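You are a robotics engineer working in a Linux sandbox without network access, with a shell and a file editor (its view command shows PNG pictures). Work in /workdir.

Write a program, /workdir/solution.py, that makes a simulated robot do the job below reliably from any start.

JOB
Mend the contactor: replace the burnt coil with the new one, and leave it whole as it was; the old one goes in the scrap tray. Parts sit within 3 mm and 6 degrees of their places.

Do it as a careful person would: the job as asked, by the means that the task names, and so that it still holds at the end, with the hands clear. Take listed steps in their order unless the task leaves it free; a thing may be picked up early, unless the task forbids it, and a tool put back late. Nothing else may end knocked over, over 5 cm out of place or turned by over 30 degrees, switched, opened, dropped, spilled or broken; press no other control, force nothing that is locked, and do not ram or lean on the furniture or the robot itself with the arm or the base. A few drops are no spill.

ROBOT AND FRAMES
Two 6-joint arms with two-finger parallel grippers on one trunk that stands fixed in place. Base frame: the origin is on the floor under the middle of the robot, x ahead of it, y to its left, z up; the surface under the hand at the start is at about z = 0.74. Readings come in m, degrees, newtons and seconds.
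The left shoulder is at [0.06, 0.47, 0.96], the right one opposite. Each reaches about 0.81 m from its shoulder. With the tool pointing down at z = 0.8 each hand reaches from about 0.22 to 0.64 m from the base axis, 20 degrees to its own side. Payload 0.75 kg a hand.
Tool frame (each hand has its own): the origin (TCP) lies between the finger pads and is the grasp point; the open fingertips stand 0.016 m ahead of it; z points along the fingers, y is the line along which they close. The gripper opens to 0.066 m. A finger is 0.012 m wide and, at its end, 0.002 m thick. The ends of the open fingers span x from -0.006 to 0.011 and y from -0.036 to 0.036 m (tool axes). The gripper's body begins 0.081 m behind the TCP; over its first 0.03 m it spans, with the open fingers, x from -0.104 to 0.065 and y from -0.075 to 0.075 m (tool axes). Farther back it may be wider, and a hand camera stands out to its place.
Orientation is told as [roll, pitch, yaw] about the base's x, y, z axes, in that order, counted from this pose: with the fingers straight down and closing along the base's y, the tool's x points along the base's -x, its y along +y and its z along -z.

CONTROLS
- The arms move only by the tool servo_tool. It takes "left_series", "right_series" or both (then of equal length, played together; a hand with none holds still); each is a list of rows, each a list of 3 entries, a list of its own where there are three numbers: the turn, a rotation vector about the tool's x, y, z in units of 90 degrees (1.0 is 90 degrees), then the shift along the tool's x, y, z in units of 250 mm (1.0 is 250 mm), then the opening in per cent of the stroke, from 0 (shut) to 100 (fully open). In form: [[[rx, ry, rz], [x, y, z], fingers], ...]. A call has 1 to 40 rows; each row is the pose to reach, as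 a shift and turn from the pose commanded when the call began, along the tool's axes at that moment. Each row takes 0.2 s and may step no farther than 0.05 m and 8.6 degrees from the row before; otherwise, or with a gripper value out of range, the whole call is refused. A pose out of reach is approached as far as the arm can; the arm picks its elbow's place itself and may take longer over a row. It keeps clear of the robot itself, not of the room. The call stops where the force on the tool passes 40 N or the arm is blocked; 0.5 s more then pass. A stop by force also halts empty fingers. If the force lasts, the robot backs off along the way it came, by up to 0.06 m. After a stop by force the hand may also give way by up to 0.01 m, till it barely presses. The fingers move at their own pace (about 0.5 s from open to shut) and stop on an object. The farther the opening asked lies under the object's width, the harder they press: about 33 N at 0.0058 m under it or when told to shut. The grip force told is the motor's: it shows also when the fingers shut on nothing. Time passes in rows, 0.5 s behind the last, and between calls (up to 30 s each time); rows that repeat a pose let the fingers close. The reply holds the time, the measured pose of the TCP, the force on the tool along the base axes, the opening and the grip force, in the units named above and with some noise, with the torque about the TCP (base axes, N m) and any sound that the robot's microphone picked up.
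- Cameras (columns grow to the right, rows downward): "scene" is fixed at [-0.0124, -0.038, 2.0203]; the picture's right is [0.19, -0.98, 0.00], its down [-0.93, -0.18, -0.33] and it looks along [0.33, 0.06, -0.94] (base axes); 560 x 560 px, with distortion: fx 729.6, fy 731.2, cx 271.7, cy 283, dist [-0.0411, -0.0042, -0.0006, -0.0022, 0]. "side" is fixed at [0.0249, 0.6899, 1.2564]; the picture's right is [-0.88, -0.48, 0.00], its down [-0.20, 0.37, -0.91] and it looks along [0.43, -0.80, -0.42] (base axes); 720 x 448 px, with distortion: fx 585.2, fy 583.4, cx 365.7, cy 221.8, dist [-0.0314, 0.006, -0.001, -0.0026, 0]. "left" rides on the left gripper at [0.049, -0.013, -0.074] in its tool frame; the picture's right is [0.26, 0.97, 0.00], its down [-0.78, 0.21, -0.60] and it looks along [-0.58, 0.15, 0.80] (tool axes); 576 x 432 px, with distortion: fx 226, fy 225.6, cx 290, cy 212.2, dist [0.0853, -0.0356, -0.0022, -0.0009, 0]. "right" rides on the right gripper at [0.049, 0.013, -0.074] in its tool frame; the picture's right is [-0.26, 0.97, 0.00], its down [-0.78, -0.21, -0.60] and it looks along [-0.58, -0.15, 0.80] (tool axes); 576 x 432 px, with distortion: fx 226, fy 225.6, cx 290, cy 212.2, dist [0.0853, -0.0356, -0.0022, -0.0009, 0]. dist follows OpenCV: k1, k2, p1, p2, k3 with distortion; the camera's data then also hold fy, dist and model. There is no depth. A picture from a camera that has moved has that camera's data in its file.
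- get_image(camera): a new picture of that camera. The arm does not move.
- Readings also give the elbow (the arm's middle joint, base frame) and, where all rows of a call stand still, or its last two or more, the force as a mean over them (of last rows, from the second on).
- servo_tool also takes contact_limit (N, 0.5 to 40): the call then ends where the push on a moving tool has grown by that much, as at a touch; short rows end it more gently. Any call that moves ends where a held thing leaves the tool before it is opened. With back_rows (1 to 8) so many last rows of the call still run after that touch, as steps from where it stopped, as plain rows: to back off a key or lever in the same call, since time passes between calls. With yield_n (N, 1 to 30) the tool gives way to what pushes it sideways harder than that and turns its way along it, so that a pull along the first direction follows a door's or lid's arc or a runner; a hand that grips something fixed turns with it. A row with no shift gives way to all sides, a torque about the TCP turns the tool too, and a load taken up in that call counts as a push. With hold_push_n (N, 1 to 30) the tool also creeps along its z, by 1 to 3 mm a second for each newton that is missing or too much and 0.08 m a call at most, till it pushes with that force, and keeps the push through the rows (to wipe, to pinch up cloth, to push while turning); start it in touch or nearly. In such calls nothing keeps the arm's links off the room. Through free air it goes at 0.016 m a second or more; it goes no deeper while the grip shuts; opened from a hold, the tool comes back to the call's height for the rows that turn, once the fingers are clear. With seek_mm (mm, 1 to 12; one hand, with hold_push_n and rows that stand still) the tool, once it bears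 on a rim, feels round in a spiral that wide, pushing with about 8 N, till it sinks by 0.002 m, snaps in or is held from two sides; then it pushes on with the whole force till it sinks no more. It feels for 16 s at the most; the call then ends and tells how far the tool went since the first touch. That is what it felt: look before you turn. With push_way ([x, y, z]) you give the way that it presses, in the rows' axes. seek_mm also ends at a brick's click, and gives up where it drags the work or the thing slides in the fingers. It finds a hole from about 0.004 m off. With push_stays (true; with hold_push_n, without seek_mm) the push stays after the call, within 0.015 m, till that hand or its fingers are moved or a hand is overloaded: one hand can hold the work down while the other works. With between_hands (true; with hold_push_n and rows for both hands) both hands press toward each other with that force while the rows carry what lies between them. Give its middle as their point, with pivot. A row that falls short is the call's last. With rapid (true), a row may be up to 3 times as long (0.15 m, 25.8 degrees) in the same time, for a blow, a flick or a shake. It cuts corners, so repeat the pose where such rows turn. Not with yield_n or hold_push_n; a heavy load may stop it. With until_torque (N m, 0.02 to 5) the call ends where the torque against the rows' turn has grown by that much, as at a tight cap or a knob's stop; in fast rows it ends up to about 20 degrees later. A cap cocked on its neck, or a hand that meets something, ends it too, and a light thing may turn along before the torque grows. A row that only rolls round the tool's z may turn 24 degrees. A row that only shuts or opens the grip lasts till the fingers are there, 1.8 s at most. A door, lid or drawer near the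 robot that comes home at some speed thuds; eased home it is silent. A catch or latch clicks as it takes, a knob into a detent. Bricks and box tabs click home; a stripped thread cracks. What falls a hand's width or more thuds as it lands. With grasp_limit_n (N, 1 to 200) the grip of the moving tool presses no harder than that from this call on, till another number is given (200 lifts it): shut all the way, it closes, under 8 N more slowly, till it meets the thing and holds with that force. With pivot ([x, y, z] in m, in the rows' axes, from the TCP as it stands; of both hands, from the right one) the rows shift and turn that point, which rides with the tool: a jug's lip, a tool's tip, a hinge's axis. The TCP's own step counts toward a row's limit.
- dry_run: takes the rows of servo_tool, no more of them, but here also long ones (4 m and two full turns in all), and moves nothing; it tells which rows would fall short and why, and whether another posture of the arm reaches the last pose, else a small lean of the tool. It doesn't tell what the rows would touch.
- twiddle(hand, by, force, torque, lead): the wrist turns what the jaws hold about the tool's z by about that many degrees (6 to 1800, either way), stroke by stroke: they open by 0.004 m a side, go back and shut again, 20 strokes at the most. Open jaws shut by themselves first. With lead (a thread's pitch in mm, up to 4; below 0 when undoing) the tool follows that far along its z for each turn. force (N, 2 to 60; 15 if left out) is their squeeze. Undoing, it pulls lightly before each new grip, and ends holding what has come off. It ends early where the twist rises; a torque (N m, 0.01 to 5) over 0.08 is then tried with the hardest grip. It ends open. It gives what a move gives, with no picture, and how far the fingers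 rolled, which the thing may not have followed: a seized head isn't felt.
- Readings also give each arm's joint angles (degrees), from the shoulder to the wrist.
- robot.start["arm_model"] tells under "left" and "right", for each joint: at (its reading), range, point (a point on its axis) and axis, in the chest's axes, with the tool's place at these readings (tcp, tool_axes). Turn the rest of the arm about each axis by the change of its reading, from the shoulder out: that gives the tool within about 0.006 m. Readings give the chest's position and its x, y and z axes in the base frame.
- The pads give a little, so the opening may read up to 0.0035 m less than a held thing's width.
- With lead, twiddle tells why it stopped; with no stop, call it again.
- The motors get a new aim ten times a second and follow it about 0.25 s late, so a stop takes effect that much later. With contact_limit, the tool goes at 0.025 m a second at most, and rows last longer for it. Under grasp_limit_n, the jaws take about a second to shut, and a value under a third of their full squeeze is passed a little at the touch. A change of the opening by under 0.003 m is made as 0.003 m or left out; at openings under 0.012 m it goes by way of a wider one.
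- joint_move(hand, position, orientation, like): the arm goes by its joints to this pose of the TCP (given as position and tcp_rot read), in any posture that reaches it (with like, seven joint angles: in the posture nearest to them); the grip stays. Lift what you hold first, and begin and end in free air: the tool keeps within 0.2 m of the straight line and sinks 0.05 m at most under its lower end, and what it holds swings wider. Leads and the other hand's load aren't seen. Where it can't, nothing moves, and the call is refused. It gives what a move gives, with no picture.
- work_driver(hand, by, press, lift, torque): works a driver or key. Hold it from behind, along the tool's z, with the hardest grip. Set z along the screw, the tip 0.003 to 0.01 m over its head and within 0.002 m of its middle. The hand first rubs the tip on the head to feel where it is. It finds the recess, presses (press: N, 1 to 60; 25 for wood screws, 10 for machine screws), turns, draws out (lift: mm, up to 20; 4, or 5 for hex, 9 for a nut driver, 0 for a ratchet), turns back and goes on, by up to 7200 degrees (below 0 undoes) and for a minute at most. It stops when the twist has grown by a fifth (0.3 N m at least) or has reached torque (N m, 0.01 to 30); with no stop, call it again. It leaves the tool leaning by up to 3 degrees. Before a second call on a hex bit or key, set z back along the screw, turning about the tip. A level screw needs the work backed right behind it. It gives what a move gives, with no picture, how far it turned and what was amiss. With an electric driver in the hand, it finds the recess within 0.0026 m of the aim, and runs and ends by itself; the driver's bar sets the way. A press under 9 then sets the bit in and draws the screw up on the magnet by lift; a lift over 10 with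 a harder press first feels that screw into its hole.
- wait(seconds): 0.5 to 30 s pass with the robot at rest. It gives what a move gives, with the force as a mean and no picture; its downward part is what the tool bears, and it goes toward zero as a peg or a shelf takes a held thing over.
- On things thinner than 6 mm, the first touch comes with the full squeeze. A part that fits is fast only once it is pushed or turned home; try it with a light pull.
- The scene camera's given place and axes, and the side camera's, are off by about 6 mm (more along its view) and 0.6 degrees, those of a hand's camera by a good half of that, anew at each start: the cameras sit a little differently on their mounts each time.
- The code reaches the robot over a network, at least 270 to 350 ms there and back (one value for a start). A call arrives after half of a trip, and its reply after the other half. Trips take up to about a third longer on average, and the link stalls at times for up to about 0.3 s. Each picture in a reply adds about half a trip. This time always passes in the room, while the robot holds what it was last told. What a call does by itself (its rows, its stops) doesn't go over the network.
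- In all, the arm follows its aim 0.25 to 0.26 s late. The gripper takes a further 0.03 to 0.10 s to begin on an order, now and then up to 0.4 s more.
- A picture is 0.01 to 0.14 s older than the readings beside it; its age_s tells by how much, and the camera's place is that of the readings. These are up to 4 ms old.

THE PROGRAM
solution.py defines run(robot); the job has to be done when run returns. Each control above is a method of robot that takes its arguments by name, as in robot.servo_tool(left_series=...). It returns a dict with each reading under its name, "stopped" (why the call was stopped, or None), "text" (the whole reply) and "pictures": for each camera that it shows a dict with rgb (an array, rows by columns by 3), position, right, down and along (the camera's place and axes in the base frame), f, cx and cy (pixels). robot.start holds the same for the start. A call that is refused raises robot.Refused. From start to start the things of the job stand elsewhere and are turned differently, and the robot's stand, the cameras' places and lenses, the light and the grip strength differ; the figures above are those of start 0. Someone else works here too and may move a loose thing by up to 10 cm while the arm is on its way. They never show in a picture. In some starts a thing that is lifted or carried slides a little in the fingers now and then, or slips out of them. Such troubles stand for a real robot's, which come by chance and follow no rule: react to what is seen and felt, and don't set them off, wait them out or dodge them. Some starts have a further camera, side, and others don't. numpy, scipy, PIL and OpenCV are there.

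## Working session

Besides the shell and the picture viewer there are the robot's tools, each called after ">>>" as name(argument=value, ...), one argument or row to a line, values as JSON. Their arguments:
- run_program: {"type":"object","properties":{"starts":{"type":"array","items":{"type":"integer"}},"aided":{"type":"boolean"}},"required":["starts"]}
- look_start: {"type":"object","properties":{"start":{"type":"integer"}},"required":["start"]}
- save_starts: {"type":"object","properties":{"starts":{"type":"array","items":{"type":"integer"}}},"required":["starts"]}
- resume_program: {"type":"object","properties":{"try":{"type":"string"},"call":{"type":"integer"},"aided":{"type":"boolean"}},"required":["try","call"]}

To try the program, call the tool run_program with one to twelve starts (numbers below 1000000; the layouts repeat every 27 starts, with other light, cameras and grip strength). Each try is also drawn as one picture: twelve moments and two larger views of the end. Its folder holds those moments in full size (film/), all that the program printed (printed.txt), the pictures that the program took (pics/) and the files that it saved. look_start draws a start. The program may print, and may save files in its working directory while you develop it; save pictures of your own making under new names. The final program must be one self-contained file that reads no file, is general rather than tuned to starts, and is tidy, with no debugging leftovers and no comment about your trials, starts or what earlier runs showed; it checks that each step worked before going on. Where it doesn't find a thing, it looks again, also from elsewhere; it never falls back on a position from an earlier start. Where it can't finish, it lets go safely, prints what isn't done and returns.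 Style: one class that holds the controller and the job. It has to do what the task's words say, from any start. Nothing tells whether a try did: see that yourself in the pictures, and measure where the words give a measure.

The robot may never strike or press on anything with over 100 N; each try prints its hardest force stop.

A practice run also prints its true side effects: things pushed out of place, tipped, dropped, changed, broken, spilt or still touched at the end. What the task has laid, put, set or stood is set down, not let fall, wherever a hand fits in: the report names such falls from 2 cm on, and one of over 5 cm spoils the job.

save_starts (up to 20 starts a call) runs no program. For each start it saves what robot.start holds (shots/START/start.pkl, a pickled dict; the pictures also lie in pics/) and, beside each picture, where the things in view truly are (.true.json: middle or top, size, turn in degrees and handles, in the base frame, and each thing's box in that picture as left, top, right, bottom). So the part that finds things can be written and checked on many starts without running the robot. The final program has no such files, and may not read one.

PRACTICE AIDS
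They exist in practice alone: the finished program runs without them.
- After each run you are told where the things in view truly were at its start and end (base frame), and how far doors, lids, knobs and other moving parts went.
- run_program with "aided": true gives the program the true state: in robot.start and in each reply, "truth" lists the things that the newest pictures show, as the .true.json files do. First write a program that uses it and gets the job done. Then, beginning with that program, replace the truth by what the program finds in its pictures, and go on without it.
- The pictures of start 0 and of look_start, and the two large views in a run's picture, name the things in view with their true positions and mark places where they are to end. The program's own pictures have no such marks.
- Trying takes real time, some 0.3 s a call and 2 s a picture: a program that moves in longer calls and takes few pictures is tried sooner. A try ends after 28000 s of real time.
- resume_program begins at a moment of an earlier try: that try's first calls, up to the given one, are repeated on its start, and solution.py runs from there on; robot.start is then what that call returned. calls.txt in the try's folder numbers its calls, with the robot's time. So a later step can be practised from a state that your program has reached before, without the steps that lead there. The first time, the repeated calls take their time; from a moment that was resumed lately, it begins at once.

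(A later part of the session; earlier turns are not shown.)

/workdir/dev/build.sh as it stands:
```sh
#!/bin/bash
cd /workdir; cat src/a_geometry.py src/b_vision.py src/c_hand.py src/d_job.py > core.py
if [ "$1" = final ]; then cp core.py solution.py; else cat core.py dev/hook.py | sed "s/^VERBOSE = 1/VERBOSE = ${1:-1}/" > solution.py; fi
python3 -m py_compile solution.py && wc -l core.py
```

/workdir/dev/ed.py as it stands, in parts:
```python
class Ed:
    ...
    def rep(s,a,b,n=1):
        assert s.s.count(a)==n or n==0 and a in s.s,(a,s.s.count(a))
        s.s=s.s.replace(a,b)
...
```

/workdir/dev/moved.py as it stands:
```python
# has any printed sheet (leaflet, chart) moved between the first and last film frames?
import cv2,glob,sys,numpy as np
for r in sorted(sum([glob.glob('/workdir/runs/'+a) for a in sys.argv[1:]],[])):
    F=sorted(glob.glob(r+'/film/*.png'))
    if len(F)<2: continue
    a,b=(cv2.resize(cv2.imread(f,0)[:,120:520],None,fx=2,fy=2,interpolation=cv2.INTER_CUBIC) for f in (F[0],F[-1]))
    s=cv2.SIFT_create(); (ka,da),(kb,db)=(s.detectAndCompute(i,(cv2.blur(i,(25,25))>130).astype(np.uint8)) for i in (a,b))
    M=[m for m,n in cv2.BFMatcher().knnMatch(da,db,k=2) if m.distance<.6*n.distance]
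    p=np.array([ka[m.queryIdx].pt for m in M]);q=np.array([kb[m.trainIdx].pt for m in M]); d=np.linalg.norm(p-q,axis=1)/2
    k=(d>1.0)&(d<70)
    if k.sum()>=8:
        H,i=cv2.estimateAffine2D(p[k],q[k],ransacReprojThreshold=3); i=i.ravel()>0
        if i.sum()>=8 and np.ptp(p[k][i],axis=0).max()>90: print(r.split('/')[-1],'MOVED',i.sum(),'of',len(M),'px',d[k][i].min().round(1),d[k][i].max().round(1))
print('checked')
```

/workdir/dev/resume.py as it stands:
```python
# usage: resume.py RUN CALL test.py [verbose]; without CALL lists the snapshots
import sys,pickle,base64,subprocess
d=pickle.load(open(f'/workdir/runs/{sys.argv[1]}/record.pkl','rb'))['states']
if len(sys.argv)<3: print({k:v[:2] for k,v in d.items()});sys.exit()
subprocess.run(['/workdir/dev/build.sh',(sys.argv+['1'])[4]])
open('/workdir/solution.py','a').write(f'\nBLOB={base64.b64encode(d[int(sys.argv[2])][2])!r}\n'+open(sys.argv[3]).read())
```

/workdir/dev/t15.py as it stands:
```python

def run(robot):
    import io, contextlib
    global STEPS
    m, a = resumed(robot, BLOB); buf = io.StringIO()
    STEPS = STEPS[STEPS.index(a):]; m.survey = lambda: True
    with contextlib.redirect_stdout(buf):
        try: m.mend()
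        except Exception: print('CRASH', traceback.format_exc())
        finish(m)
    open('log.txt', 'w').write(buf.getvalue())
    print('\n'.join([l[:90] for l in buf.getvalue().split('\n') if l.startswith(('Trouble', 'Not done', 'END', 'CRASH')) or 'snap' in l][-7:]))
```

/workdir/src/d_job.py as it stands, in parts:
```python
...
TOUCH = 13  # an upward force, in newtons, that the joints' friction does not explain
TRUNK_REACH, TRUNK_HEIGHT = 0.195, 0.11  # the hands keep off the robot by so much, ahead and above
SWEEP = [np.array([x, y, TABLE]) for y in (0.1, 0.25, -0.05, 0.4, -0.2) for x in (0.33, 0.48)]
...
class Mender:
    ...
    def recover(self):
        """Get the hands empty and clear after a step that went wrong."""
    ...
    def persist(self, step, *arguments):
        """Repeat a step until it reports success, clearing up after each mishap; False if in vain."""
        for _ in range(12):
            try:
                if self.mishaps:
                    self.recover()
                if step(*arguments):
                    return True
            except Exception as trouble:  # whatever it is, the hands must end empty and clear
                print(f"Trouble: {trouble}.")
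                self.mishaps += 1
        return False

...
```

>>> resume_program(
  try="036_start121",
  call=90,
)

```text
start 121: the program ran to its end; ended at 152 s after 0 calls; force stops 0; side effects: none; picture: runs/038_start121/film.png
truly, at the start (base frame, m): new coil middle [0.414, 0.008, 0.755], turned 75.0 degrees; arc cover middle [0.55, 0.195, 0.809], turned -90.0 degrees; burnt coil middle [0.55, 0.195, 0.767], turned -90.0 degrees; scrap tray top [0.542, 0.047, 0.744], turned 68.0 degrees; green plug middle [0.395, -0.233, 0.746], turned -90.0 degrees; brown plug middle [0.435, -0.221, 0.746], turned -90.0 degrees; grey plug middle [0.355, -0.245, 0.746], turned -90.0 degrees; scrap tray middle [0.542, 0.047, 0.755], turned 68.0 degrees; blue plug middle [0.475, -0.221, 0.746], turned -90.0 degrees; black plug middle [0.515, -0.233, 0.746], turned -90.0 degrees
truly, at the end (base frame, m): new coil middle [0.414, 0.008, 0.755], turned 75.0 degrees; iron armature middle [0.385, 0.363, 0.748], turned -90.0 degrees; contact carrier middle [0.487, 0.363, 0.75], turned -90.0 degrees; arc cover middle [0.404, 0.199, 0.757], turned -90.0 degrees; burnt coil middle [0.568, 0.072, 0.771], turned 159.0 degrees; scrap tray top [0.543, 0.049, 0.744], turned 69.0 degrees; scrap tray middle [0.543, 0.049, 0.755], turned 69.0 degrees; leaflet middle [0.783, 0.144, 0.873], turned -79.0 degrees; grey plug middle [0.355, -0.245, 0.746], turned -90.0 degrees; green plug middle [0.395, -0.233, 0.746], turned -90.0 degrees; brown plug middle [0.435, -0.221, 0.746], turned -90.0 degrees; blue plug middle [0.475, -0.221, 0.746], turned -90.0 degrees; black plug middle [0.515, -0.233, 0.746], turned -90.0 degrees
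Trouble: Can't get local object 'run.<locals>.<lambda>'.
Trouble: Can't get local object 'run.<locals>.<lambda>'.
Trouble: Can't get local object 'run.<locals>.<lambda>'.
Trouble: Can't get local object 'run.<locals>.<lambda>'.
Trouble: Can't get local object 'run.<locals>.<lambda>'.
Not done: burnt coil to tray, new coil to seat, armature to seat, carrier to seat, cover t
END t 151.6 calls 0 pics 0 cpu 0
```

```bash
cd /workdir && sed -i 's/m.survey = lambda: True/Dev.survey = lambda s: True/' dev/t15.py && python3 dev/resume.py 036_start121 90 dev/t15.py 2
```

```text
1493 core.py
```

>>> resume_program(
  try="036_start121",
  call=90,
)

```text
start 121: the program ran to its end; ended at 2880 s after 572 calls; force stops 0; side effects: none; picture: runs/039_start121/film.png
truly, at the start (base frame, m): new coil middle [0.414, 0.008, 0.755], turned 75.0 degrees; arc cover middle [0.55, 0.195, 0.809], turned -90.0 degrees; burnt coil middle [0.55, 0.195, 0.767], turned -90.0 degrees; scrap tray top [0.542, 0.047, 0.744], turned 68.0 degrees; green plug middle [0.395, -0.233, 0.746], turned -90.0 degrees; brown plug middle [0.435, -0.221, 0.746], turned -90.0 degrees; grey plug middle [0.355, -0.245, 0.746], turned -90.0 degrees; scrap tray middle [0.542, 0.047, 0.755], turned 68.0 degrees; blue plug middle [0.475, -0.221, 0.746], turned -90.0 degrees; black plug middle [0.515, -0.233, 0.746], turned -90.0 degrees
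truly, at the end (base frame, m): new coil middle [0.551, 0.194, 0.767], turned -90.0 degrees; iron armature middle [0.55, 0.195, 0.794], turned -90.0 degrees; contact carrier middle [0.55, 0.195, 0.803], turned -90.0 degrees; arc cover middle [0.55, 0.195, 0.809], turned -90.0 degrees; burnt coil middle [0.568, 0.072, 0.771], turned 159.0 degrees; scrap tray top [0.543, 0.049, 0.744], turned 69.0 degrees; grey plug middle [0.355, -0.245, 0.746], turned -90.0 degrees; green plug middle [0.395, -0.233, 0.746], turned -90.0 degrees; brown plug middle [0.435, -0.221, 0.746], turned -90.0 degrees; blue plug middle [0.475, -0.221, 0.746], turned -90.0 degrees; black plug middle [0.515, -0.233, 0.746], turned -90.0 degrees
Trouble: the burnt coil was not found.
Trouble: the burnt coil is not where it was expected.
Trouble: the burnt coil was not found.
Trouble: the armature left the fingers.
  t=2871 call 568 HEARD snap STOP None F=[-10.4, 5.8, 17.0] w=0.0
Not done: burnt coil to tray
END t 2879.4 calls 572 pics 197 cpu 1841
```

```bash
cd /workdir; grep -v '^     mv\|^   fit\|mount' runs/039_start121/log.txt | grep -v SEARCH | cut -c1-200 | head -70; grep -B3 'PERCH' runs/039_start121/log.txt | grep 'fit.*burnt' | cut -c1-150 | head -30
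```

```text
  t=162 p1 PERCH burnt coil [544.92 195.06 768.  ] 0.00
  t=237 p6 PERCH burnt coil [544.68 116.35 842.88] 0.00
Trouble: the burnt coil was not found.
  t=438 p18 PERCH burnt coil [544.92 195.06 768.  ] 0.00
  t=511 p23 PERCH burnt coil [544.68 116.35 842.88] 0.00
Trouble: the burnt coil was not found.
  t=705 p35 PERCH burnt coil [544.92 195.06 768.  ] 0.00
  t=777 p40 PERCH burnt coil [544.68 116.35 842.88] 0.00
Trouble: the burnt coil was not found.
  t=967 p52 PERCH burnt coil [544.92 195.06 768.  ] 0.00
  t=1045 p57 PERCH burnt coil [544.68 116.35 842.88] 0.00
Trouble: the burnt coil was not found.
  t=1240 p69 PERCH burnt coil [544.92 195.06 768.  ] 0.00
  t=1308 p74 PERCH burnt coil [544.68 116.35 842.88] 0.00
Trouble: the burnt coil was not found.
  t=1495 p86 PERCH burnt coil [544.92 195.06 768.  ] 0.00
  t=1568 SEATED? burnt coil [-43.53 -78.77  52.77] [107.04 111.72   8.05]
  t=1568 p92 PERCH burnt coil [544.68 116.35 842.88] 0.57
t=1568 call 215 p93 PLAN burnt coil->tray left via=tray up=[-0.2  0.4 -0.9]>[ 0.  0. -1.] from [499.69 123.94 807.51] lean 41 span 0.431 roll 137 to [528.19  55.   780.84] lean 30 span 0.526 roll -10
Trouble: the burnt coil is not where it was expected.
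  t=1622 p95 PERCH burnt coil [544.92 195.06 768.  ] 0.00
  t=1691 SEATED? burnt coil [  21.05 -114.09    6.41] [ 41.87  -6.44 -21.32]
  t=1691 p101 PERCH burnt coil [507.47 112.7  790.36] 0.58
t=1691 call 236 p102 PLAN burnt coil->tray left via=aside up=[-0.   0.7  0.7]>[0. 1. 0.] from [562.31  85.07 784.94] lean 38 span 0.561 roll 97 to [584.03 384.6  782.45] lean -10 span 0.556 roll -121
Trouble: the burnt coil does not lie as was thought.
Trouble: the burnt coil can't be taken as it lies.
  t=1801 p108 PERCH burnt coil [562.66  69.87 770.28] 0.00
  t=1827 p109 PERCH burnt coil [544.92 195.06 768.  ] 0.00
Trouble: the burnt coil was not found.
  t=2060 p126 PERCH burnt coil [562.66  69.87 770.28] 0.00
  t=2091 p127 PERCH burnt coil [544.92 195.06 768.  ] 0.00
Trouble: the burnt coil was not found.
  t=2273 p139 PERCH burnt coil [544.92 195.06 768.  ] 0.00
t=2329 call 338 p144 PLAN burnt coil->tray left via=tray up=[0. 1. 0.]>[0. 1. 0.] from [293.97 411.71 777.34] lean -30 span 0.339 roll -6 to [519.58  56.52 781.34] lean -30 span 0.526 roll 141
Trouble: the burnt coil is not where it was expected.
  t=2403 p150 PERCH burnt coil [278.8  411.58 763.  ] 0.00
  t=2417 p151 PERCH burnt coil [544.92 195.06 768.  ] 0.00
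Trouble: the burnt coil was not found.
t=2581 call 384 p162 PLAN new coil->seat left via=aside up=[0. 0. 1.]>[0. 0. 1.] from [405.23  10.82 769.77] lean 20 span 0.523 roll -54 to [578.1  383.3  769.77] lean 20 span 0.485 roll 68
  t=2602 descend touch=False e=[ 0.08 -0.11  1.2 ] F=[-1.7, 3.1, 5.1]
  t=2603 grip 45.4 F=[-1.6, -0.3, 6.8] skew=[-0.81 -1.47 -3.25] off=[-10.89  -4.91   4.27]
  t=2617 descend touch=True e=[ 1.97 -0.06 24.47] F=[-9.0, 1.2, 13.9]
t=2623 call 408 p166 PLAN new coil->seat left via=seat up=[-0.  0.  1.]>[0. 0. 1.] from [579.45 378.01 769.77] lean 20 span 0.478 roll -60 to [544.91 198.87 781.77] lean 20 span 0.526 roll 78
  t=2642 descend touch=False e=[-0.59  0.44  0.07] F=[-5.7, 1.0, 5.0]
  t=2644 grip 47.6 F=[0.9, 0.4, 5.1] skew=[ 0.71 -1.47 -3.27] off=[-10.89  -4.91   2.64]
  t=2657 p170 entered [-0.78 -0.11 30.13] [-0.4  -0.14  0.02]
  t=2665 descend touch=True e=[ 0.44 -0.89  8.71] F=[-6.8, 3.8, 11.5]
  t=2665 sunk True [ 0.49 -1.14  0.74] [-0.47 -0.11 -0.16]
  t=2671 SEATED? new coil [ 0.29 -0.65  0.3 ] [-0.   -0.    0.03]
t=2671 call 439 p172 PLAN armature->seat left via=seat up=[-0.  0.  1.]>[0. 0. 1.] from [378.73 367.21 762.06] lean -20 span 0.322 roll -68 to [544.91 203.56 808.16] lean -20 span 0.525 roll -105
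  t=2692 descend touch=False e=[-1.35 -0.32  0.08] F=[-1.7, 1.8, 6.5]
  t=2696 grip 19.6 F=[-3.5, 0.6, 8.2] skew=[ 0.35 -1.89 -2.67] off=[-6.68 -1.84  2.44]
  t=2700 call 454 HEARD None STOP stopped in row 4 (left hand): the held thing left the tool; the commanded pose is now the measured one F=[-0.9, -0.7, 0.5] w=0.0
Trouble: the armature left the fingers.
t=2714 call 462 p177 PLAN armature->seat left via=seat up=[0. 0. 1.]>[0. 0. 1.] from [364.61 374.89 761.26] lean -25 span 0.300 roll -56 to [544.9  204.93 807.36] lean -25 span 0.518 roll -99
  t=2734 descend touch=True e=[ 0.06  0.11 23.92] F=[-9.0, 1.4, 13.9]
  t=2737 descend touch=False e=[-0.54 -0.69  1.62] F=[10.2, 1.9, -9.2]
  t=2743 grip 19.6 F=[4.8, 0.4, -2.9] skew=[ 0.35 -1.88 -2.67] off=[-6.68 -1.84  0.18]
  t=2756 p181 entered [-0.36  0.53  9.31] [ 0.12  0.37 -0.11]
  t=2759 descend touch=True e=[0.7  0.59 9.03] F=[-7.3, 6.1, 12.5]
  t=2759 sunk True [0.56 0.63 1.01] [ 0.11  0.37 -0.02]
  t=2765 SEATED? armature [-0.62  0.23 -0.04] [-0.    0.   -0.11]
t=2765 call 497 p183 PLAN carrier->seat left via=seat up=[ 0. -0.  1.]>[0. 0. 1.] from [480.8  367.99 762.06] lean -20 span 0.422 roll -79 to [544.91 203.56 815.06] lean -20 span 0.526 roll -105
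  t=2776 descend touch=False e=[-1.31  0.13 -0.09] F=[-6.8, 2.0, 5.6]
  t=2781 grip 31.4 F=[-5.5, -0.5, 4.2] skew=[ 0.39 -1.93 -2.67] off=[-6.68 -1.84 -0.23]
  t=2801 p189 entered [-1.48 -0.69  9.31] [ 0.44  0.44 -0.2 ]
  t=2810 descend touch=True e=[1.82 0.03 9.49] F=[-7.4, 3.3, 12.2]
  t=2810 sunk True [ 1.58 -0.06  1.52] [-0.23  0.45 -0.39]
  t=2815 SEATED? carrier [ 0.52 -0.38  0.29] [0.   0.   0.11]
t=2815 call 535 p191 PLAN cover->seat left via=seat up=[-0. -0.  1.]>[0. 0. 1.] from [399.35 222.93 770.03] lean 15 span 0.391 roll 75 to [544.89 219.3  822.03] lean 15 span 0.527 roll 71
   fit p1 ['burnt coil'] s=0.41 n=165 u=1.9 d=[-12.71  -5.23   1.99] r=[-0.29 -2.45 -6.59]
   fit p6 ['burnt coil'] s=0.56 n=325 u=3.7 d=[ 21.96  -7.93 -12.79] r=[ 6.99 -5.69 10.47]
   fit p18 ['burnt coil'] s=0.52 n=93 u=0.4 d=[-1.75 -0.55  1.98] r=[-0.83 -0.92 -0.98]
   fit p23 ['burnt coil'] s=0.41 n=282 u=1.6 d=[ 6.42 -5.29  0.25] r=[-1.53 -1.48  5.27]
   fit p35 ['burnt coil'] s=0.41 n=103 u=0.7 d=[ 2.76 -1.76  3.15] r=[-1.11  0.48  0.98]
   fit p40 ['burnt coil'] s=0.51 n=179 u=1.9 d=[-7.84  1.25 -2.56] r=[ 2.19 -0.22 -6.57]
   fit p52 ['burnt coil'] s=0.40 n=337 u=1.4 d=[3.74 1.4  0.75] r=[ 0.57 -0.78 -2.57]
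   fit p57 ['burnt coil'] s=0.52 n=175 u=1.2 d=[-5.7  -3.02 -2.49] r=[-0.11  2.37 -0.01]
   fit p69 ['burnt coil'] s=0.39 n=361 u=2.4 d=[10.63  0.23  0.94] r=[-3.71 -4.63  5.92]
   fit p74 ['burnt coil'] s=0.53 n=148 u=1.9 d=[-11.37  -3.79  -4.1 ] r=[ 0.98  4.83 -3.25]
   fit p86 ['burnt coil'] s=0.32 n=203 u=1.4 d=[ 0.99 -3.69  6.68] r=[-2.9   0.54  0.77]
   fit p92 ['burnt coil'] s=0.47 n=342 u=0.2 d=[0.13 0.07 0.03] r=[ 0.06 -0.01  0.01]
   fit p92 ['burnt coil'] s=0.41 n=339 u=1.4 d=[ 0.14  0.94 -0.17] r=[-0.01 -0.03 -0.04]
   fit p95 ['burnt coil'] s=0.33 n=236 u=1.4 d=[ 8.46 -4.9  -4.21] r=[ 3.19 -0.06  3.83]
   fit p101 ['burnt coil'] s=0.66 n=131 u=0.3 d=[-0.01 -0.18  0.06] r=[ 0.03 -0.01 -0.02]
   fit p101 ['burnt coil'] s=0.67 n=129 u=0.5 d=[-0.07 -0.33  0.06] r=[ 0.1  -0.06 -0.06]
   fit p108 ['burnt coil'] s=0.52 n=185 u=1.4 d=[-4.29  0.79 -2.33] r=[-0.12  0.41 -0.53]
   fit p109 ['burnt coil'] s=0.48 n=400 u=2.5 d=[ -0.28 -11.59   0.97] r=[ 3.56 -0.82 -1.57]
   fit p126 ['burnt coil'] s=0.14 n=82 u=0.1 d=[-0.07 -0.03 -0.01] r=[ 0. -0. -0.]
   fit p126 ['burnt coil'] s=0.54 n=138 u=1.1 d=[2.05 1.46 2.29] r=[ 0.87  1.18 -4.79]
   fit p127 ['burnt coil'] s=0.35 n=259 u=1.1 d=[ 4.5  -3.22 -4.98] r=[ 3.11 -0.97  1.76]
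   fit p139 ['burnt coil'] s=0.47 n=374 u=2.3 d=[ -2.21 -11.15   2.34] r=[ 3.85 -1.75  4.97]
   fit p150 ['burnt coil'] s=0.54 n=82 u=1.3 d=[ 14.77  15.61 -25.6 ] r=[2.25 3.45 3.32]
   fit p151 ['burnt coil'] s=0.55 n=347 u=1.4 d=[ 0.6   6.44 -0.35] r=[-2.5  -0.46  0.31]
```

```bash
cd /workdir && python3 - <<'EOF'
exec(open('/workdir/dev/ed.py').read())
with Ed('src/d_job.py') as e:
    e.rep('''        for _ in range(12):
            try:
                if self.mishaps:
                    self.recover()
''','''        deadline = self.reading["time"] + PATIENCE
        for _ in range(12):
            try:
                if self.mishaps:
                    self.recover()
                if self.reading["time"] > deadline:
                    break
''')
    e.rep('''TRUNK_REACH, TRUNK_HEIGHT =''','''PATIENCE = 900  # seconds after which a step is not tried again
TRUNK_REACH, TRUNK_HEIGHT =''')
EOF
dev/build.sh 2
```

```text
1497 core.py
```

>>> run_program(
  starts=[126,127,128,129,130,131,132,133,134,135,136,137],
)

```text
start 126: the program ran to its end; ended at 417 s after 269 calls; force stops 0; side effects: none; picture: runs/040_start126/film.png
truly, at the start (base frame, m): new coil middle [0.321, 0.001, 0.755], turned -28.0 degrees; arc cover middle [0.5, 0.145, 0.809], turned -90.0 degrees; burnt coil middle [0.5, 0.145, 0.767], turned -90.0 degrees; scrap tray top [0.505, -0.07, 0.744], turned -90.0 degrees; scrap tray middle [0.505, -0.07, 0.755], turned -90.0 degrees; green plug middle [0.345, -0.283, 0.746], turned -90.0 degrees; brown plug middle [0.385, -0.271, 0.746], turned -90.0 degrees; grey plug middle [0.305, -0.295, 0.746], turned -90.0 degrees; blue plug middle [0.425, -0.271, 0.746], turned -90.0 degrees; leaflet middle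 [0.737, 0.201, 0.873], turned -87.0 degrees; black plug middle [0.465, -0.283, 0.746], turned -90.0 degrees
truly, at the end (base frame, m): new coil middle [0.5, 0.145, 0.767], turned -90.0 degrees; arc cover middle [0.5, 0.145, 0.809], turned -90.0 degrees; burnt coil middle [0.504, -0.07, 0.759], turned -45.0 degrees; scrap tray top [0.505, -0.07, 0.744], turned -90.0 degrees; grey plug middle [0.305, -0.295, 0.746], turned -90.0 degrees; green plug middle [0.345, -0.283, 0.746], turned -90.0 degrees; brown plug middle [0.385, -0.271, 0.746], turned -90.0 degrees; blue plug middle [0.425, -0.271, 0.746], turned -90.0 degrees; black plug middle [0.465, -0.283, 0.746], turned -90.0 degrees
  t=408 call 265 HEARD snap STOP None F=[-0.5, 1.4, 23.8] w=0.0
END t 416.9 calls 269 pics 50 cpu 49

start 127: the program ran to its end; ended at 442 s after 265 calls; force stops 0; side effects: none; picture: runs/040_start127/film.png
truly, at the start (base frame, m): new coil middle [0.475, 0.024, 0.755], turned -57.0 degrees; arc cover middle [0.35, 0.045, 0.809], turned -90.0 degrees; burnt coil middle [0.35, 0.045, 0.767], turned -90.0 degrees; scrap tray top [0.357, -0.1, 0.744], turned 73.0 degrees; scrap tray middle [0.357, -0.1, 0.755], turned 73.0 degrees; blue plug middle [0.275, -0.371, 0.746], turned -90.0 degrees; leaflet middle [0.661, 0.042, 0.873], turned -95.0 degrees; black plug middle [0.315, -0.383, 0.746], turned -90.0 degrees; brown plug middle [0.235, -0.371, 0.746], turned -90.0 degrees; green plug middle [0.195, -0.383, 0.746], turned -90.0 degrees
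truly, at the end (base frame, m): new coil middle [0.35, 0.045, 0.767], turned -90.0 degrees; arc cover middle [0.35, 0.045, 0.809], turned -90.0 degrees; burnt coil middle [0.36, -0.095, 0.759], turned -122.0 degrees; scrap tray top [0.357, -0.1, 0.744], turned 73.0 degrees; black plug middle [0.315, -0.383, 0.746], turned -90.0 degrees; blue plug middle [0.275, -0.371, 0.746], turned -90.0 degrees; brown plug middle [0.235, -0.371, 0.746], turned -90.0 degrees; green plug middle [0.195, -0.383, 0.746], turned -90.0 degrees; wiring chart middle [0.649, -0.47, 0.873], turned -90.0 degrees; scrap tray middle [0.357, -0.1, 0.755], turned 73.0 degrees
Trouble: the new coil left the fingers.
  t=433 call 261 HEARD snap STOP None F=[-0.5, 2.3, 17.4] w=0.0
END t 441.7 calls 265 pics 50 cpu 73

start 128: the program ran to its end; ended at 609 s after 346 calls; force stops 0; side effects: none; picture: runs/040_start128/film.png
truly, at the start (base frame, m): new coil middle [0.286, -0.177, 0.755], turned 88.0 degrees; arc cover middle [0.45, 0.045, 0.809], turned -90.0 degrees; burnt coil middle [0.45, 0.045, 0.767], turned -90.0 degrees; scrap tray top [0.455, -0.17, 0.744], turned -90.0 degrees; scrap tray middle [0.455, -0.17, 0.755], turned -90.0 degrees; leaflet middle [0.714, 0.009, 0.873], turned -98.0 degrees; brown plug middle [0.335, -0.371, 0.746], turned -90.0 degrees; green plug middle [0.295, -0.383, 0.746], turned -90.0 degrees; blue plug middle [0.375, -0.371, 0.746], turned -90.0 degrees; grey plug middle [0.255, -0.395, 0.746], turned -90.0 degrees
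truly, at the end (base frame, m): new coil middle [0.45, 0.045, 0.767], turned -89.0 degrees; arc cover middle [0.45, 0.045, 0.809], turned -90.0 degrees; burnt coil middle [0.456, -0.169, 0.759], turned -134.0 degrees; scrap tray top [0.455, -0.17, 0.744], turned -90.0 degrees; green plug middle [0.295, -0.383, 0.746], turned -90.0 degrees; brown plug middle [0.335, -0.371, 0.746], turned -90.0 degrees; blue plug middle [0.375, -0.371, 0.746], turned -90.0 degrees; grey plug middle [0.255, -0.395, 0.746], turned -90.0 degrees; black plug middle [0.415, -0.383, 0.746], turned -90.0 degrees; scrap tray middle [0.455, -0.17, 0.755], turned -90.0 degrees; wiring chart middle [0.749, -0.47, 0.873], turned -90.0 degrees
Trouble: the cover left the fingers.
Trouble: the cover left the fingers.
  t=600 call 342 HEARD snap STOP None F=[0.8, 3.9, 22.5] w=0.0
END t 608.8 calls 346 pics 63 cpu 127

start 129: the program ran to its end; ended at 483 s after 312 calls; force stops 0; side effects: none; picture: runs/040_start129/film.png
truly, at the start (base frame, m): new coil middle [0.34, -0.053, 0.755], turned 102.0 degrees; arc cover middle [0.45, 0.045, 0.809], turned -90.0 degrees; burnt coil middle [0.45, 0.045, 0.767], turned -90.0 degrees; scrap tray top [0.455, -0.17, 0.744], turned -90.0 degrees; scrap tray middle [0.455, -0.17, 0.755], turned -90.0 degrees; brown plug middle [0.335, -0.371, 0.746], turned -90.0 degrees; blue plug middle [0.375, -0.371, 0.746], turned -90.0 degrees; green plug middle [0.295, -0.383, 0.746], turned -90.0 degrees; black plug middle [0.415, -0.383, 0.746], turned -90.0 degrees; grey plug middle [0.255, -0.395, 0.746], turned -90.0 degrees; leaflet middle [0.652, 0.026, 0.873], turned -93.0 degrees
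truly, at the end (base frame, m): new coil middle [0.451, 0.044, 0.767], turned -90.0 degrees; arc cover middle [0.45, 0.045, 0.809], turned -90.0 degrees; burnt coil middle [0.456, -0.169, 0.759], turned 135.0 degrees; scrap tray top [0.455, -0.17, 0.744], turned -90.0 degrees; green plug middle [0.295, -0.383, 0.746], turned -90.0 degrees; brown plug middle [0.335, -0.371, 0.746], turned -90.0 degrees; blue plug middle [0.375, -0.371, 0.746], turned -90.0 degrees; grey plug middle [0.255, -0.395, 0.746], turned -90.0 degrees; black plug middle [0.415, -0.383, 0.746], turned -90.0 degrees; scrap tray middle [0.455, -0.17, 0.755], turned -90.0 degrees; wiring chart middle [0.749, -0.47, 0.873], turned -90.0 degrees
  t=474 call 308 HEARD snap STOP None F=[-11.2, 12.5, 23.6] w=0.0
END t 483.0 calls 312 pics 54 cpu 58

start 130: the program ran to its end; ended at 419 s after 263 calls; force stops 0; side effects: none; picture: runs/040_start130/film.png
truly, at the start (base frame, m): new coil middle [0.557, -0.105, 0.755], turned -175.0 degrees; arc cover middle [0.4, 0.045, 0.809], turned -90.0 degrees; burnt coil middle [0.4, 0.045, 0.767], turned -90.0 degrees; scrap tray top [0.374, -0.089, 0.744], turned -89.0 degrees; scrap tray middle [0.374, -0.089, 0.755], turned -89.0 degrees; blue plug middle [0.325, -0.371, 0.746], turned -90.0 degrees; brown plug middle [0.285, -0.371, 0.746], turned -90.0 degrees; black plug middle [0.365, -0.383, 0.746], turned -90.0 degrees; green plug middle [0.245, -0.383, 0.746], turned -90.0 degrees; leaflet middle [0.733, 0.067, 0.873], turned -90.0 degrees; grey plug middle [0.205, -0.395, 0.746], turned -90.0 degrees
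truly, at the end (base frame, m): new coil middle [0.401, 0.046, 0.767], turned -90.0 degrees; arc cover middle [0.4, 0.045, 0.809], turned -90.0 degrees; burnt coil middle [0.374, -0.091, 0.759], turned -89.0 degrees; scrap tray top [0.374, -0.089, 0.744], turned -89.0 degrees; black plug middle [0.365, -0.383, 0.746], turned -90.0 degrees; blue plug middle [0.325, -0.371, 0.746], turned -90.0 degrees; brown plug middle [0.285, -0.371, 0.746], turned -90.0 degrees; green plug middle [0.245, -0.383, 0.746], turned -90.0 degrees; grey plug middle [0.205, -0.395, 0.746], turned -90.0 degrees; wiring chart middle [0.699, -0.47, 0.873], turned -90.0 degrees; scrap tray middle [0.374, -0.089, 0.755], turned -89.0 degrees
Trouble: the new coil left the fingers.
  t=409 call 259 HEARD snap STOP None F=[5.0, -6.6, 21.9] w=0.0
END t 418.6 calls 263 pics 48 cpu 56

start 131: the program ran to its end; ended at 405 s after 253 calls; force stops 0; side effects: none; picture: runs/040_start131/film.png
truly, at the start (base frame, m): new coil middle [0.315, 0.1, 0.755], turned 16.0 degrees; arc cover middle [0.45, 0.145, 0.809], turned -90.0 degrees; burnt coil middle [0.45, 0.145, 0.767], turned -90.0 degrees; scrap tray top [0.455, -0.07, 0.744], turned -90.0 degrees; scrap tray middle [0.455, -0.07, 0.755], turned -90.0 degrees; brown plug middle [0.335, -0.271, 0.746], turned -90.0 degrees; blue plug middle [0.375, -0.271, 0.746], turned -90.0 degrees; green plug middle [0.295, -0.283, 0.746], turned -90.0 degrees; black plug middle [0.415, -0.283, 0.746], turned -90.0 degrees; grey plug middle [0.255, -0.295, 0.746], turned -90.0 degrees; leaflet middle [0.671, 0.192, 0.873], turned -92.0 degrees
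truly, at the end (base frame, m): new coil middle [0.45, 0.144, 0.767], turned -90.0 degrees; arc cover middle [0.45, 0.145, 0.809], turned -90.0 degrees; burnt coil middle [0.456, -0.068, 0.759], turned -135.0 degrees; scrap tray top [0.455, -0.07, 0.744], turned -90.0 degrees; grey plug middle [0.255, -0.295, 0.746], turned -90.0 degrees; green plug middle [0.295, -0.283, 0.746], turned -90.0 degrees; brown plug middle [0.335, -0.271, 0.746], turned -90.0 degrees; blue plug middle [0.375, -0.271, 0.746], turned -90.0 degrees; black plug middle [0.415, -0.283, 0.746], turned -90.0 degrees
  t=396 call 249 HEARD snap STOP None F=[2.9, -1.4, 21.7] w=0.0
END t 404.9 calls 253 pics 46 cpu 48

start 132: the program ran to its end; ended at 497 s after 312 calls; force stops 0; side effects: none; picture: runs/040_start132/film.png
truly, at the start (base frame, m): new coil middle [0.368, 0.007, 0.755], turned -56.0 degrees; arc cover middle [0.5, 0.095, 0.809], turned -90.0 degrees; burnt coil middle [0.5, 0.095, 0.767], turned -90.0 degrees; scrap tray top [0.501, -0.059, 0.744], turned -38.0 degrees; scrap tray middle [0.501, -0.059, 0.755], turned -38.0 degrees; brown plug middle [0.385, -0.321, 0.746], turned -90.0 degrees; green plug middle [0.345, -0.333, 0.746], turned -90.0 degrees; blue plug middle [0.425, -0.321, 0.746], turned -90.0 degrees; grey plug middle [0.305, -0.345, 0.746], turned -90.0 degrees; black plug middle [0.465, -0.333, 0.746], turned -90.0 degrees
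truly, at the end (base frame, m): new coil middle [0.501, 0.094, 0.767], turned -90.0 degrees; arc cover middle [0.5, 0.095, 0.809], turned -90.0 degrees; burnt coil middle [0.501, -0.059, 0.759], turned -52.0 degrees; scrap tray top [0.501, -0.059, 0.744], turned -38.0 degrees; grey plug middle [0.305, -0.345, 0.746], turned -90.0 degrees; green plug middle [0.345, -0.333, 0.746], turned -90.0 degrees; brown plug middle [0.385, -0.321, 0.746], turned -90.0 degrees; blue plug middle [0.425, -0.321, 0.746], turned -90.0 degrees; black plug middle [0.465, -0.333, 0.746], turned -90.0 degrees
Trouble: the carrier is not where it was expected.
  t=487 call 308 HEARD snap STOP None F=[-0.5, 2.3, 26.5] w=0.0
END t 496.4 calls 312 pics 52 cpu 58

start 133: the program ran to its end; ended at 484 s after 299 calls; force stops 0; side effects: none; picture: runs/040_start133/film.png
truly, at the start (base frame, m): new coil middle [0.528, -0.039, 0.755], turned 29.0 degrees; arc cover middle [0.5, 0.145, 0.809], turned -90.0 degrees; burnt coil middle [0.5, 0.145, 0.767], turned -90.0 degrees; scrap tray top [0.356, -0.087, 0.744], turned -142.0 degrees; scrap tray middle [0.356, -0.087, 0.755], turned -142.0 degrees; brown plug middle [0.385, -0.271, 0.746], turned -90.0 degrees; green plug middle [0.345, -0.283, 0.746], turned -90.0 degrees; blue plug middle [0.425, -0.271, 0.746], turned -90.0 degrees; grey plug middle [0.305, -0.295, 0.746], turned -90.0 degrees; black plug middle [0.465, -0.283, 0.746], turned -90.0 degrees; leaflet middle [0.708, 0.123, 0.873], turned -99.0 degrees
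truly, at the end (base frame, m): new coil middle [0.5, 0.145, 0.767], turned -90.0 degrees; arc cover middle [0.5, 0.145, 0.809], turned -90.0 degrees; burnt coil middle [0.353, -0.088, 0.759], turned -52.0 degrees; scrap tray top [0.356, -0.087, 0.744], turned -142.0 degrees; grey plug middle [0.305, -0.295, 0.746], turned -90.0 degrees; green plug middle [0.345, -0.283, 0.746], turned -90.0 degrees; brown plug middle [0.385, -0.271, 0.746], turned -90.0 degrees; blue plug middle [0.425, -0.271, 0.746], turned -90.0 degrees; black plug middle [0.465, -0.283, 0.746], turned -90.0 degrees; scrap tray middle [0.356, -0.087, 0.755], turned -142.0 degrees
Trouble: the armature is not where it was expected.
  t=475 call 295 HEARD snap STOP None F=[9.3, -3.9, 24.8] w=0.0
END t 483.5 calls 299 pics 52 cpu 55

start 134: the program ran to its end; ended at 369 s after 248 calls; force stops 0; side effects: none; picture: runs/040_start134/film.png
truly, at the start (base frame, m): new coil middle [0.316, -0.001, 0.755], turned -69.0 degrees; arc cover middle [0.45, 0.095, 0.809], turned -90.0 degrees; burnt coil middle [0.45, 0.095, 0.767], turned -90.0 degrees; scrap tray top [0.455, -0.12, 0.744], turned -90.0 degrees; scrap tray middle [0.455, -0.12, 0.755], turned -90.0 degrees; brown plug middle [0.335, -0.321, 0.746], turned -90.0 degrees; blue plug middle [0.375, -0.321, 0.746], turned -90.0 degrees; green plug middle [0.295, -0.333, 0.746], turned -90.0 degrees; black plug middle [0.415, -0.333, 0.746], turned -90.0 degrees; grey plug middle [0.255, -0.345, 0.746], turned -90.0 degrees; leaflet middle [0.689, 0.028, 0.873], turned -90.0 degrees
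truly, at the end (base frame, m): new coil middle [0.451, 0.094, 0.767], turned -90.0 degrees; arc cover middle [0.45, 0.095, 0.809], turned -90.0 degrees; burnt coil middle [0.454, -0.119, 0.759], turned -45.0 degrees; scrap tray top [0.455, -0.12, 0.744], turned -90.0 degrees; green plug middle [0.295, -0.333, 0.746], turned -90.0 degrees; grey plug middle [0.255, -0.345, 0.746], turned -90.0 degrees; brown plug middle [0.335, -0.321, 0.746], turned -90.0 degrees; blue plug middle [0.375, -0.321, 0.746], turned -90.0 degrees; black plug middle [0.415, -0.333, 0.746], turned -90.0 degrees; scrap tray middle [0.455, -0.12, 0.755], turned -90.0 degrees; wiring chart middle [0.749, -0.42, 0.873], turned -90.0 degrees
  t=360 call 244 HEARD snap STOP None F=[5.5, -5.3, 27.4] w=0.0
END t 368.7 calls 248 pics 47 cpu 48

start 135: the program ran to its end; ended at 440 s after 279 calls; force stops 0; side effects: none; picture: runs/040_start135/film.png
truly, at the start (base frame, m): new coil middle [0.405, -0.106, 0.755], turned -133.0 degrees; arc cover middle [0.45, 0.095, 0.809], turned -90.0 degrees; burnt coil middle [0.45, 0.095, 0.767], turned -90.0 degrees; scrap tray top [0.329, 0.059, 0.744], turned 97.0 degrees; scrap tray middle [0.329, 0.059, 0.755], turned 97.0 degrees; leaflet middle [0.699, 0.05, 0.873], turned -98.0 degrees; brown plug middle [0.335, -0.321, 0.746], turned -90.0 degrees; blue plug middle [0.375, -0.321, 0.746], turned -90.0 degrees; green plug middle [0.295, -0.333, 0.746], turned -90.0 degrees; black plug middle [0.415, -0.333, 0.746], turned -90.0 degrees; grey plug middle [0.255, -0.345, 0.746], turned -90.0 degrees
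truly, at the end (base frame, m): new coil middle [0.45, 0.094, 0.767], turned -90.0 degrees; arc cover middle [0.45, 0.095, 0.809], turned -90.0 degrees; burnt coil middle [0.329, 0.061, 0.759], turned -53.0 degrees; scrap tray top [0.329, 0.059, 0.744], turned 97.0 degrees; green plug middle [0.295, -0.333, 0.746], turned -90.0 degrees; grey plug middle [0.255, -0.345, 0.746], turned -90.0 degrees; brown plug middle [0.335, -0.321, 0.746], turned -90.0 degrees; blue plug middle [0.375, -0.321, 0.746], turned -90.0 degrees; black plug middle [0.415, -0.333, 0.746], turned -90.0 degrees; wiring chart middle [0.749, -0.42, 0.873], turned -90.0 degrees
  t=431 call 275 HEARD snap STOP None F=[-4.4, 8.3, 22.2] w=0.0
END t 440.0 calls 279 pics 50 cpu 55

start 136: the program ran to its end; ended at 437 s after 281 calls; force stops 0; side effects: none; picture: runs/040_start136/film.png
truly, at the start (base frame, m): new coil middle [0.4, -0.048, 0.755], turned 18.0 degrees; arc cover middle [0.5, 0.195, 0.809], turned -90.0 degrees; burnt coil middle [0.5, 0.195, 0.767], turned -90.0 degrees; scrap tray top [0.505, -0.02, 0.744], turned -90.0 degrees; brown plug middle [0.385, -0.221, 0.746], turned -90.0 degrees; scrap tray middle [0.505, -0.02, 0.755], turned -90.0 degrees; green plug middle [0.345, -0.233, 0.746], turned -90.0 degrees; blue plug middle [0.425, -0.221, 0.746], turned -90.0 degrees; grey plug middle [0.305, -0.245, 0.746], turned -90.0 degrees; black plug middle [0.465, -0.233, 0.746], turned -90.0 degrees
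truly, at the end (base frame, m): new coil middle [0.5, 0.194, 0.767], turned -90.0 degrees; arc cover middle [0.5, 0.195, 0.809], turned -90.0 degrees; burnt coil middle [0.507, -0.017, 0.759], turned -136.0 degrees; scrap tray top [0.505, -0.02, 0.744], turned -90.0 degrees; grey plug middle [0.305, -0.245, 0.746], turned -90.0 degrees; green plug middle [0.345, -0.233, 0.746], turned -90.0 degrees; brown plug middle [0.385, -0.221, 0.746], turned -90.0 degrees; blue plug middle [0.425, -0.221, 0.746], turned -90.0 degrees; black plug middle [0.465, -0.233, 0.746], turned -90.0 degrees
Trouble: the burnt coil does not lie as was thought.
  t=428 call 277 HEARD snap STOP None F=[7.0, -6.3, 23.5] w=0.0
END t 437.0 calls 281 pics 53 cpu 57

start 137: the program ran to its end; ended at 477 s after 296 calls; force stops 0; side effects: none; picture: runs/040_start137/film.png
truly, at the start (base frame, m): new coil middle [0.34, 0.041, 0.755], turned -177.0 degrees; arc cover middle [0.45, 0.095, 0.809], turned -90.0 degrees; burnt coil middle [0.45, 0.095, 0.767], turned -90.0 degrees; scrap tray top [0.412, -0.08, 0.744], turned -176.0 degrees; scrap tray middle [0.412, -0.08, 0.755], turned -176.0 degrees; leaflet middle [0.636, 0.079, 0.873], turned -82.0 degrees; brown plug middle [0.335, -0.321, 0.746], turned -90.0 degrees; blue plug middle [0.375, -0.321, 0.746], turned -90.0 degrees; green plug middle [0.295, -0.333, 0.746], turned -90.0 degrees; black plug middle [0.415, -0.333, 0.746], turned -90.0 degrees; grey plug middle [0.255, -0.345, 0.746], turned -90.0 degrees
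truly, at the end (base frame, m): new coil middle [0.45, 0.094, 0.767], turned -90.0 degrees; arc cover middle [0.45, 0.095, 0.809], turned -90.0 degrees; burnt coil middle [0.412, -0.081, 0.759], turned -130.0 degrees; scrap tray top [0.412, -0.08, 0.744], turned -176.0 degrees; green plug middle [0.295, -0.333, 0.746], turned -90.0 degrees; brown plug middle [0.335, -0.321, 0.746], turned -90.0 degrees; grey plug middle [0.255, -0.345, 0.746], turned -90.0 degrees; blue plug middle [0.375, -0.321, 0.746], turned -90.0 degrees; black plug middle [0.415, -0.333, 0.746], turned -90.0 degrees; wiring chart middle [0.749, -0.42, 0.873], turned -90.0 degrees
Trouble: the new coil is not where it was expected.
  t=467 call 292 HEARD snap STOP None F=[6.3, -3.0, 23.7] w=0.0
END t 476.4 calls 296 pics 56 cpu 74
```

```bash
cd /workdir; python3 dev/moved.py '040*'; for r in 136 132 133 137; do echo == $r; grep -v '^     mv\|mount' runs/040_start$r/log.txt | grep -B6 -A8 '^Trouble' | cut -c1-190 | head -24; done
```

```text
checked
== 136
  t=103 descend touch=True e=[ 0.41 -1.73 22.64] F=[-6.8, 1.1, 15.8]
   fit p12 ['armature'] s=0.64 n=178 u=1.8 d=[ 0.61 -1.47 -4.93] r=[-0.    0.   -0.54]
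t=109 call 71 p13 PLAN burnt coil->tray left via=aside up=[0. 0. 1.]>[0. 0. 1.] from [498.76 192.62 782.15] lean 5 span 0.511 roll 65 to [340.24  39.11 770.15] lean 5 span 0.498 roll 21
   fit p13 ['base', 'burnt coil'] s=0.69 n=1013 u=0.6 d=[-0.16 -0.28 -0.46] r=[ 0.06 -0.09 -0.02]
   fit p13 ['base', 'burnt coil', 'cover', 'carrier', 'armature'] s=0.64 n=1163 u=0.6 d=[0.02 0.09 0.24] r=[-0.04  0.22 -0.05]
   fit p13 ['base', 'burnt coil', 'cover', 'carrier', 'armature'] s=0.74 n=1217 u=0.7 d=[0.08 0.04 0.24] r=[-0.03  0.28  0.02]
Trouble: the burnt coil does not lie as was thought.
t=120 call 77 p14 PLAN burnt coil->tray left via=aside up=[0. 0. 1.]>[0. 0. 1.] from [498.76 192.62 782.15] lean 5 span 0.511 roll 66 to [340.24  39.11 770.15] lean 5 span 0.498 roll 22
   fit p14 ['base', 'burnt coil'] s=0.77 n=1033 u=0.5 d=[ 0.47 -0.03 -0.45] r=[ 0.09 -0.06  0.06]
   fit p14 ['base', 'burnt coil', 'cover', 'carrier', 'armature'] s=0.70 n=1160 u=0.1 d=[0.01 0.03 0.03] r=[0.02 0.03 0.01]
   fit p14 ['base', 'burnt coil', 'cover', 'carrier', 'armature'] s=0.60 n=1135 u=0.4 d=[-0.09  0.1   0.01] r=[ 0.08 -0.08 -0.15]
   fit p15 ['base', 'burnt coil'] s=0.75 n=1111 u=0.4 d=[-0.02  0.08  0.27] r=[-0.19  0.04  0.14]
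   fit p15 ['base', 'burnt coil', 'cover', 'carrier', 'armature'] s=0.71 n=1204 u=0.2 d=[0.02 0.02 0.05] r=[-0.01  0.07 -0.01]
   fit p15 ['base', 'burnt coil', 'cover', 'carrier', 'armature'] s=0.60 n=1145 u=0.2 d=[0.03 0.04 0.05] r=[-0.04  0.07 -0.02]
  t=133 descend touch=False e=[ 0.51  0.03 -0.54] F=[-1.7, 0.9, 5.3]
== 132
   fit p33 ['base', 'new coil'] s=0.86 n=814 u=0.6 d=[0.28 0.42 0.06] r=[-0.2  -0.3   0.14]
   fit p33 ['armature'] s=0.63 n=163 u=0.9 d=[-0.59 -0.1  -0.03] r=[-0.    0.    0.01]
   fit p33 ['armature'] s=0.70 n=209 u=1.2 d=[-0.2   0.4  -3.44] r=[ 0.43 -2.5   0.02]
  t=311 SEATED? armature [-0.59 -0.11 -0.03] [-0.    0.    0.01]
t=311 call 196 p34 PLAN carrier->seat left via=seat up=[0. 0. 1.]>[0. 0. 1.] from [461.03 289.27 761.26] lean -25 span 0.413 roll -74 to [508.16 102.08 814.26] lean -25 span 0.532 roll -109
   fit p34 ['carrier'] s=0.00 n=298 u=0.0 d=[0. 0. 0.] r=[0. 0. 0.]
Trouble: the carrier is not where it was expected.
   fit p35 ['carrier'] s=0.81 n=135 u=1.2 d=[  2.59 -10.3   -0.  ] r=[0.   0.   0.46]
   fit p35 ['carrier'] s=0.82 n=135 u=2.2 d=[ 4.83 19.09  0.  ] r=[-0.    0.    0.63]
   fit p35 ['carrier'] s=0.43 n=136 u=2.0 d=[  0.35 -18.29  -0.  ] r=[0.   0.   0.37]
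  t=326 p35 SEARCH carrier 0.81/135 [528.44 223.51] up=[0. 0. 1.]; 0.82/135 [528.52 223.45] up=[0. 0. 1.]; 0.43/136 [528.35 244.65] up=[0. 0. 1.];
   fit p36 ['carrier'] s=0.75 n=309 u=2.3 d=[  0.84 -20.75  -1.85] r=[-0.27 -1.89  1.69]
   fit p36 ['carrier'] s=0.74 n=303 u=1.7 d=[-0.62 14.94 -1.28] r=[ 0.92 -1.91  1.93]
   fit p36 ['carrier'] s=0.76 n=306 u=1.5 d=[10.7  -3.67 -1.3 ] r=[ 0.36 -2.56  1.76]
   fit p36 ['carrier'] s=0.21 n=26 u=1.7 d=[-17.42  12.93 -11.95] r=[ 1.84  0.58 -0.71]
== 133
   fit p27 ['new coil'] s=0.54 n=247 u=2.1 d=[0.91 1.07 0.13] r=[0.22 0.21 0.16]
   fit p27 ['new coil'] s=0.94 n=240 u=0.7 d=[0.03 0.02 0.37] r=[ 0.25  0.04 -0.04]
   fit p27 ['new coil'] s=0.55 n=262 u=2.2 d=[0.9  1.12 0.18] r=[0.21 0.21 0.14]
  t=281 SEATED? new coil [ 0.17 -0.16  0.09] [0.02 0.   0.24]
t=281 call 170 p28 PLAN armature->seat left via=seat up=[ 0. -0.  1.]>[0. 0. 1.] from [360.56 319.91 764.16] lean 10 span 0.322 roll 84 to [500.22 157.28 810.26] lean 10 span 0.523 roll 61
   fit p28 ['armature'] s=0.10 n=178 u=2.1 d=[-9.74  0.04  0.03] r=[-0.    0.   -0.66]
Trouble: the armature is not where it was expected.
   fit p29 ['armature'] s=0.77 n=82 u=1.2 d=[  0.59 -10.63  -0.01] r=[ 0.   -0.    0.03]
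   fit p29 ['armature'] s=0.77 n=82 u=2.0 d=[ 1.98 18.27  0.02] r=[-0.    0.    0.06]
   fit p29 ['armature'] s=0.52 n=78 u=2.2 d=[15.25 -8.18  0.02] r=[0.   0.   5.09]
  t=301 p29 SEARCH armature 0.77/82 [329.9  270.12] up=[0. 0. 1.]; 0.77/82 [329.75 269.63] up=[0. 0. 1.]; 0.52/78 [612.1  -53.08] up=[0. 0. 1.];
   fit p30 ['armature'] s=0.83 n=185 u=2.2 d=[  0.96 -26.31  -4.7 ] r=[-2.28  0.86  0.28]
   fit p30 ['armature'] s=0.86 n=185 u=1.8 d=[ 0.35 20.85 -3.59] r=[1.39 0.79 0.71]
   fit p30 ['armature'] s=0.86 n=185 u=1.0 d=[ 0.67 -6.78 -4.25] r=[-0.7   0.92  0.44]
   fit none ['armature']
== 137
   fit p20 ['burnt coil'] s=0.74 n=301 u=0.4 d=[0.06 0.07 0.24] r=[-0.05 -0.01 -0.04]
   fit p20 ['burnt coil'] s=0.38 n=297 u=1.9 d=[1.28 0.06 0.39] r=[-0.09  0.29  0.15]
   fit p20 ['burnt coil'] s=0.74 n=301 u=0.4 d=[0.04 0.07 0.25] r=[-0.04 -0.   -0.07]
   fit p20 ['burnt coil'] s=0.42 n=312 u=1.9 d=[1.29 0.11 0.41] r=[-0.08  0.27  0.14]
t=185 call 116 p21 PLAN new coil->seat left via=seat up=[0. 0. 1.]>[0. 0. 1.] from [339.13  30.38 769.71] lean -5 span 0.530 roll -54 to [445.26  87.07 781.71] lean -5 span 0.532 roll -130
   fit p21 ['new coil'] s=0.10 n=268 u=2.5 d=[19.4   0.52  5.41] r=[ 0.26 -2.02 -1.6 ]
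Trouble: the new coil is not where it was expected.
   fit p22 ['new coil'] s=0.83 n=158 u=1.3 d=[4.36 6.72 0.  ] r=[-0.    0.   -4.96]
   fit p22 ['new coil'] s=0.82 n=159 u=3.3 d=[-26.44  -6.15  -0.02] r=[-0.   -0.    7.26]
   fit p22 ['new coil'] s=0.83 n=158 u=3.4 d=[ 19.51 -21.93   0.02] r=[ 0.    0.   -5.17]
  t=209 p22 SEARCH new coil 0.83/158 [291.04  91.8 ] up=[0. 0. 1.]; 0.83/158 [290.72  91.85] up=[0. 0. 1.]; 0.82/159 [291.05  91.69] up=[0. 0. 1.];
   fit p23 ['new coil'] s=0.77 n=327 u=2.5 d=[15.25 10.09  0.23] r=[-1.15  0.52  9.15]
   fit p23 ['new coil'] s=0.77 n=328 u=1.9 d=[-10.45  13.74  -0.  ] r=[-1.14  0.57 -5.58]
   fit p23 ['new coil'] s=0.76 n=328 u=2.5 d=[ 16.84 -11.94   0.39] r=[-1.45  0.4   9.16]
   fit p23 ['new coil'] s=0.50 n=121 u=1.2 d=[  0.4    7.59 -12.1 ] r=[1.68 1.92 0.63]
```

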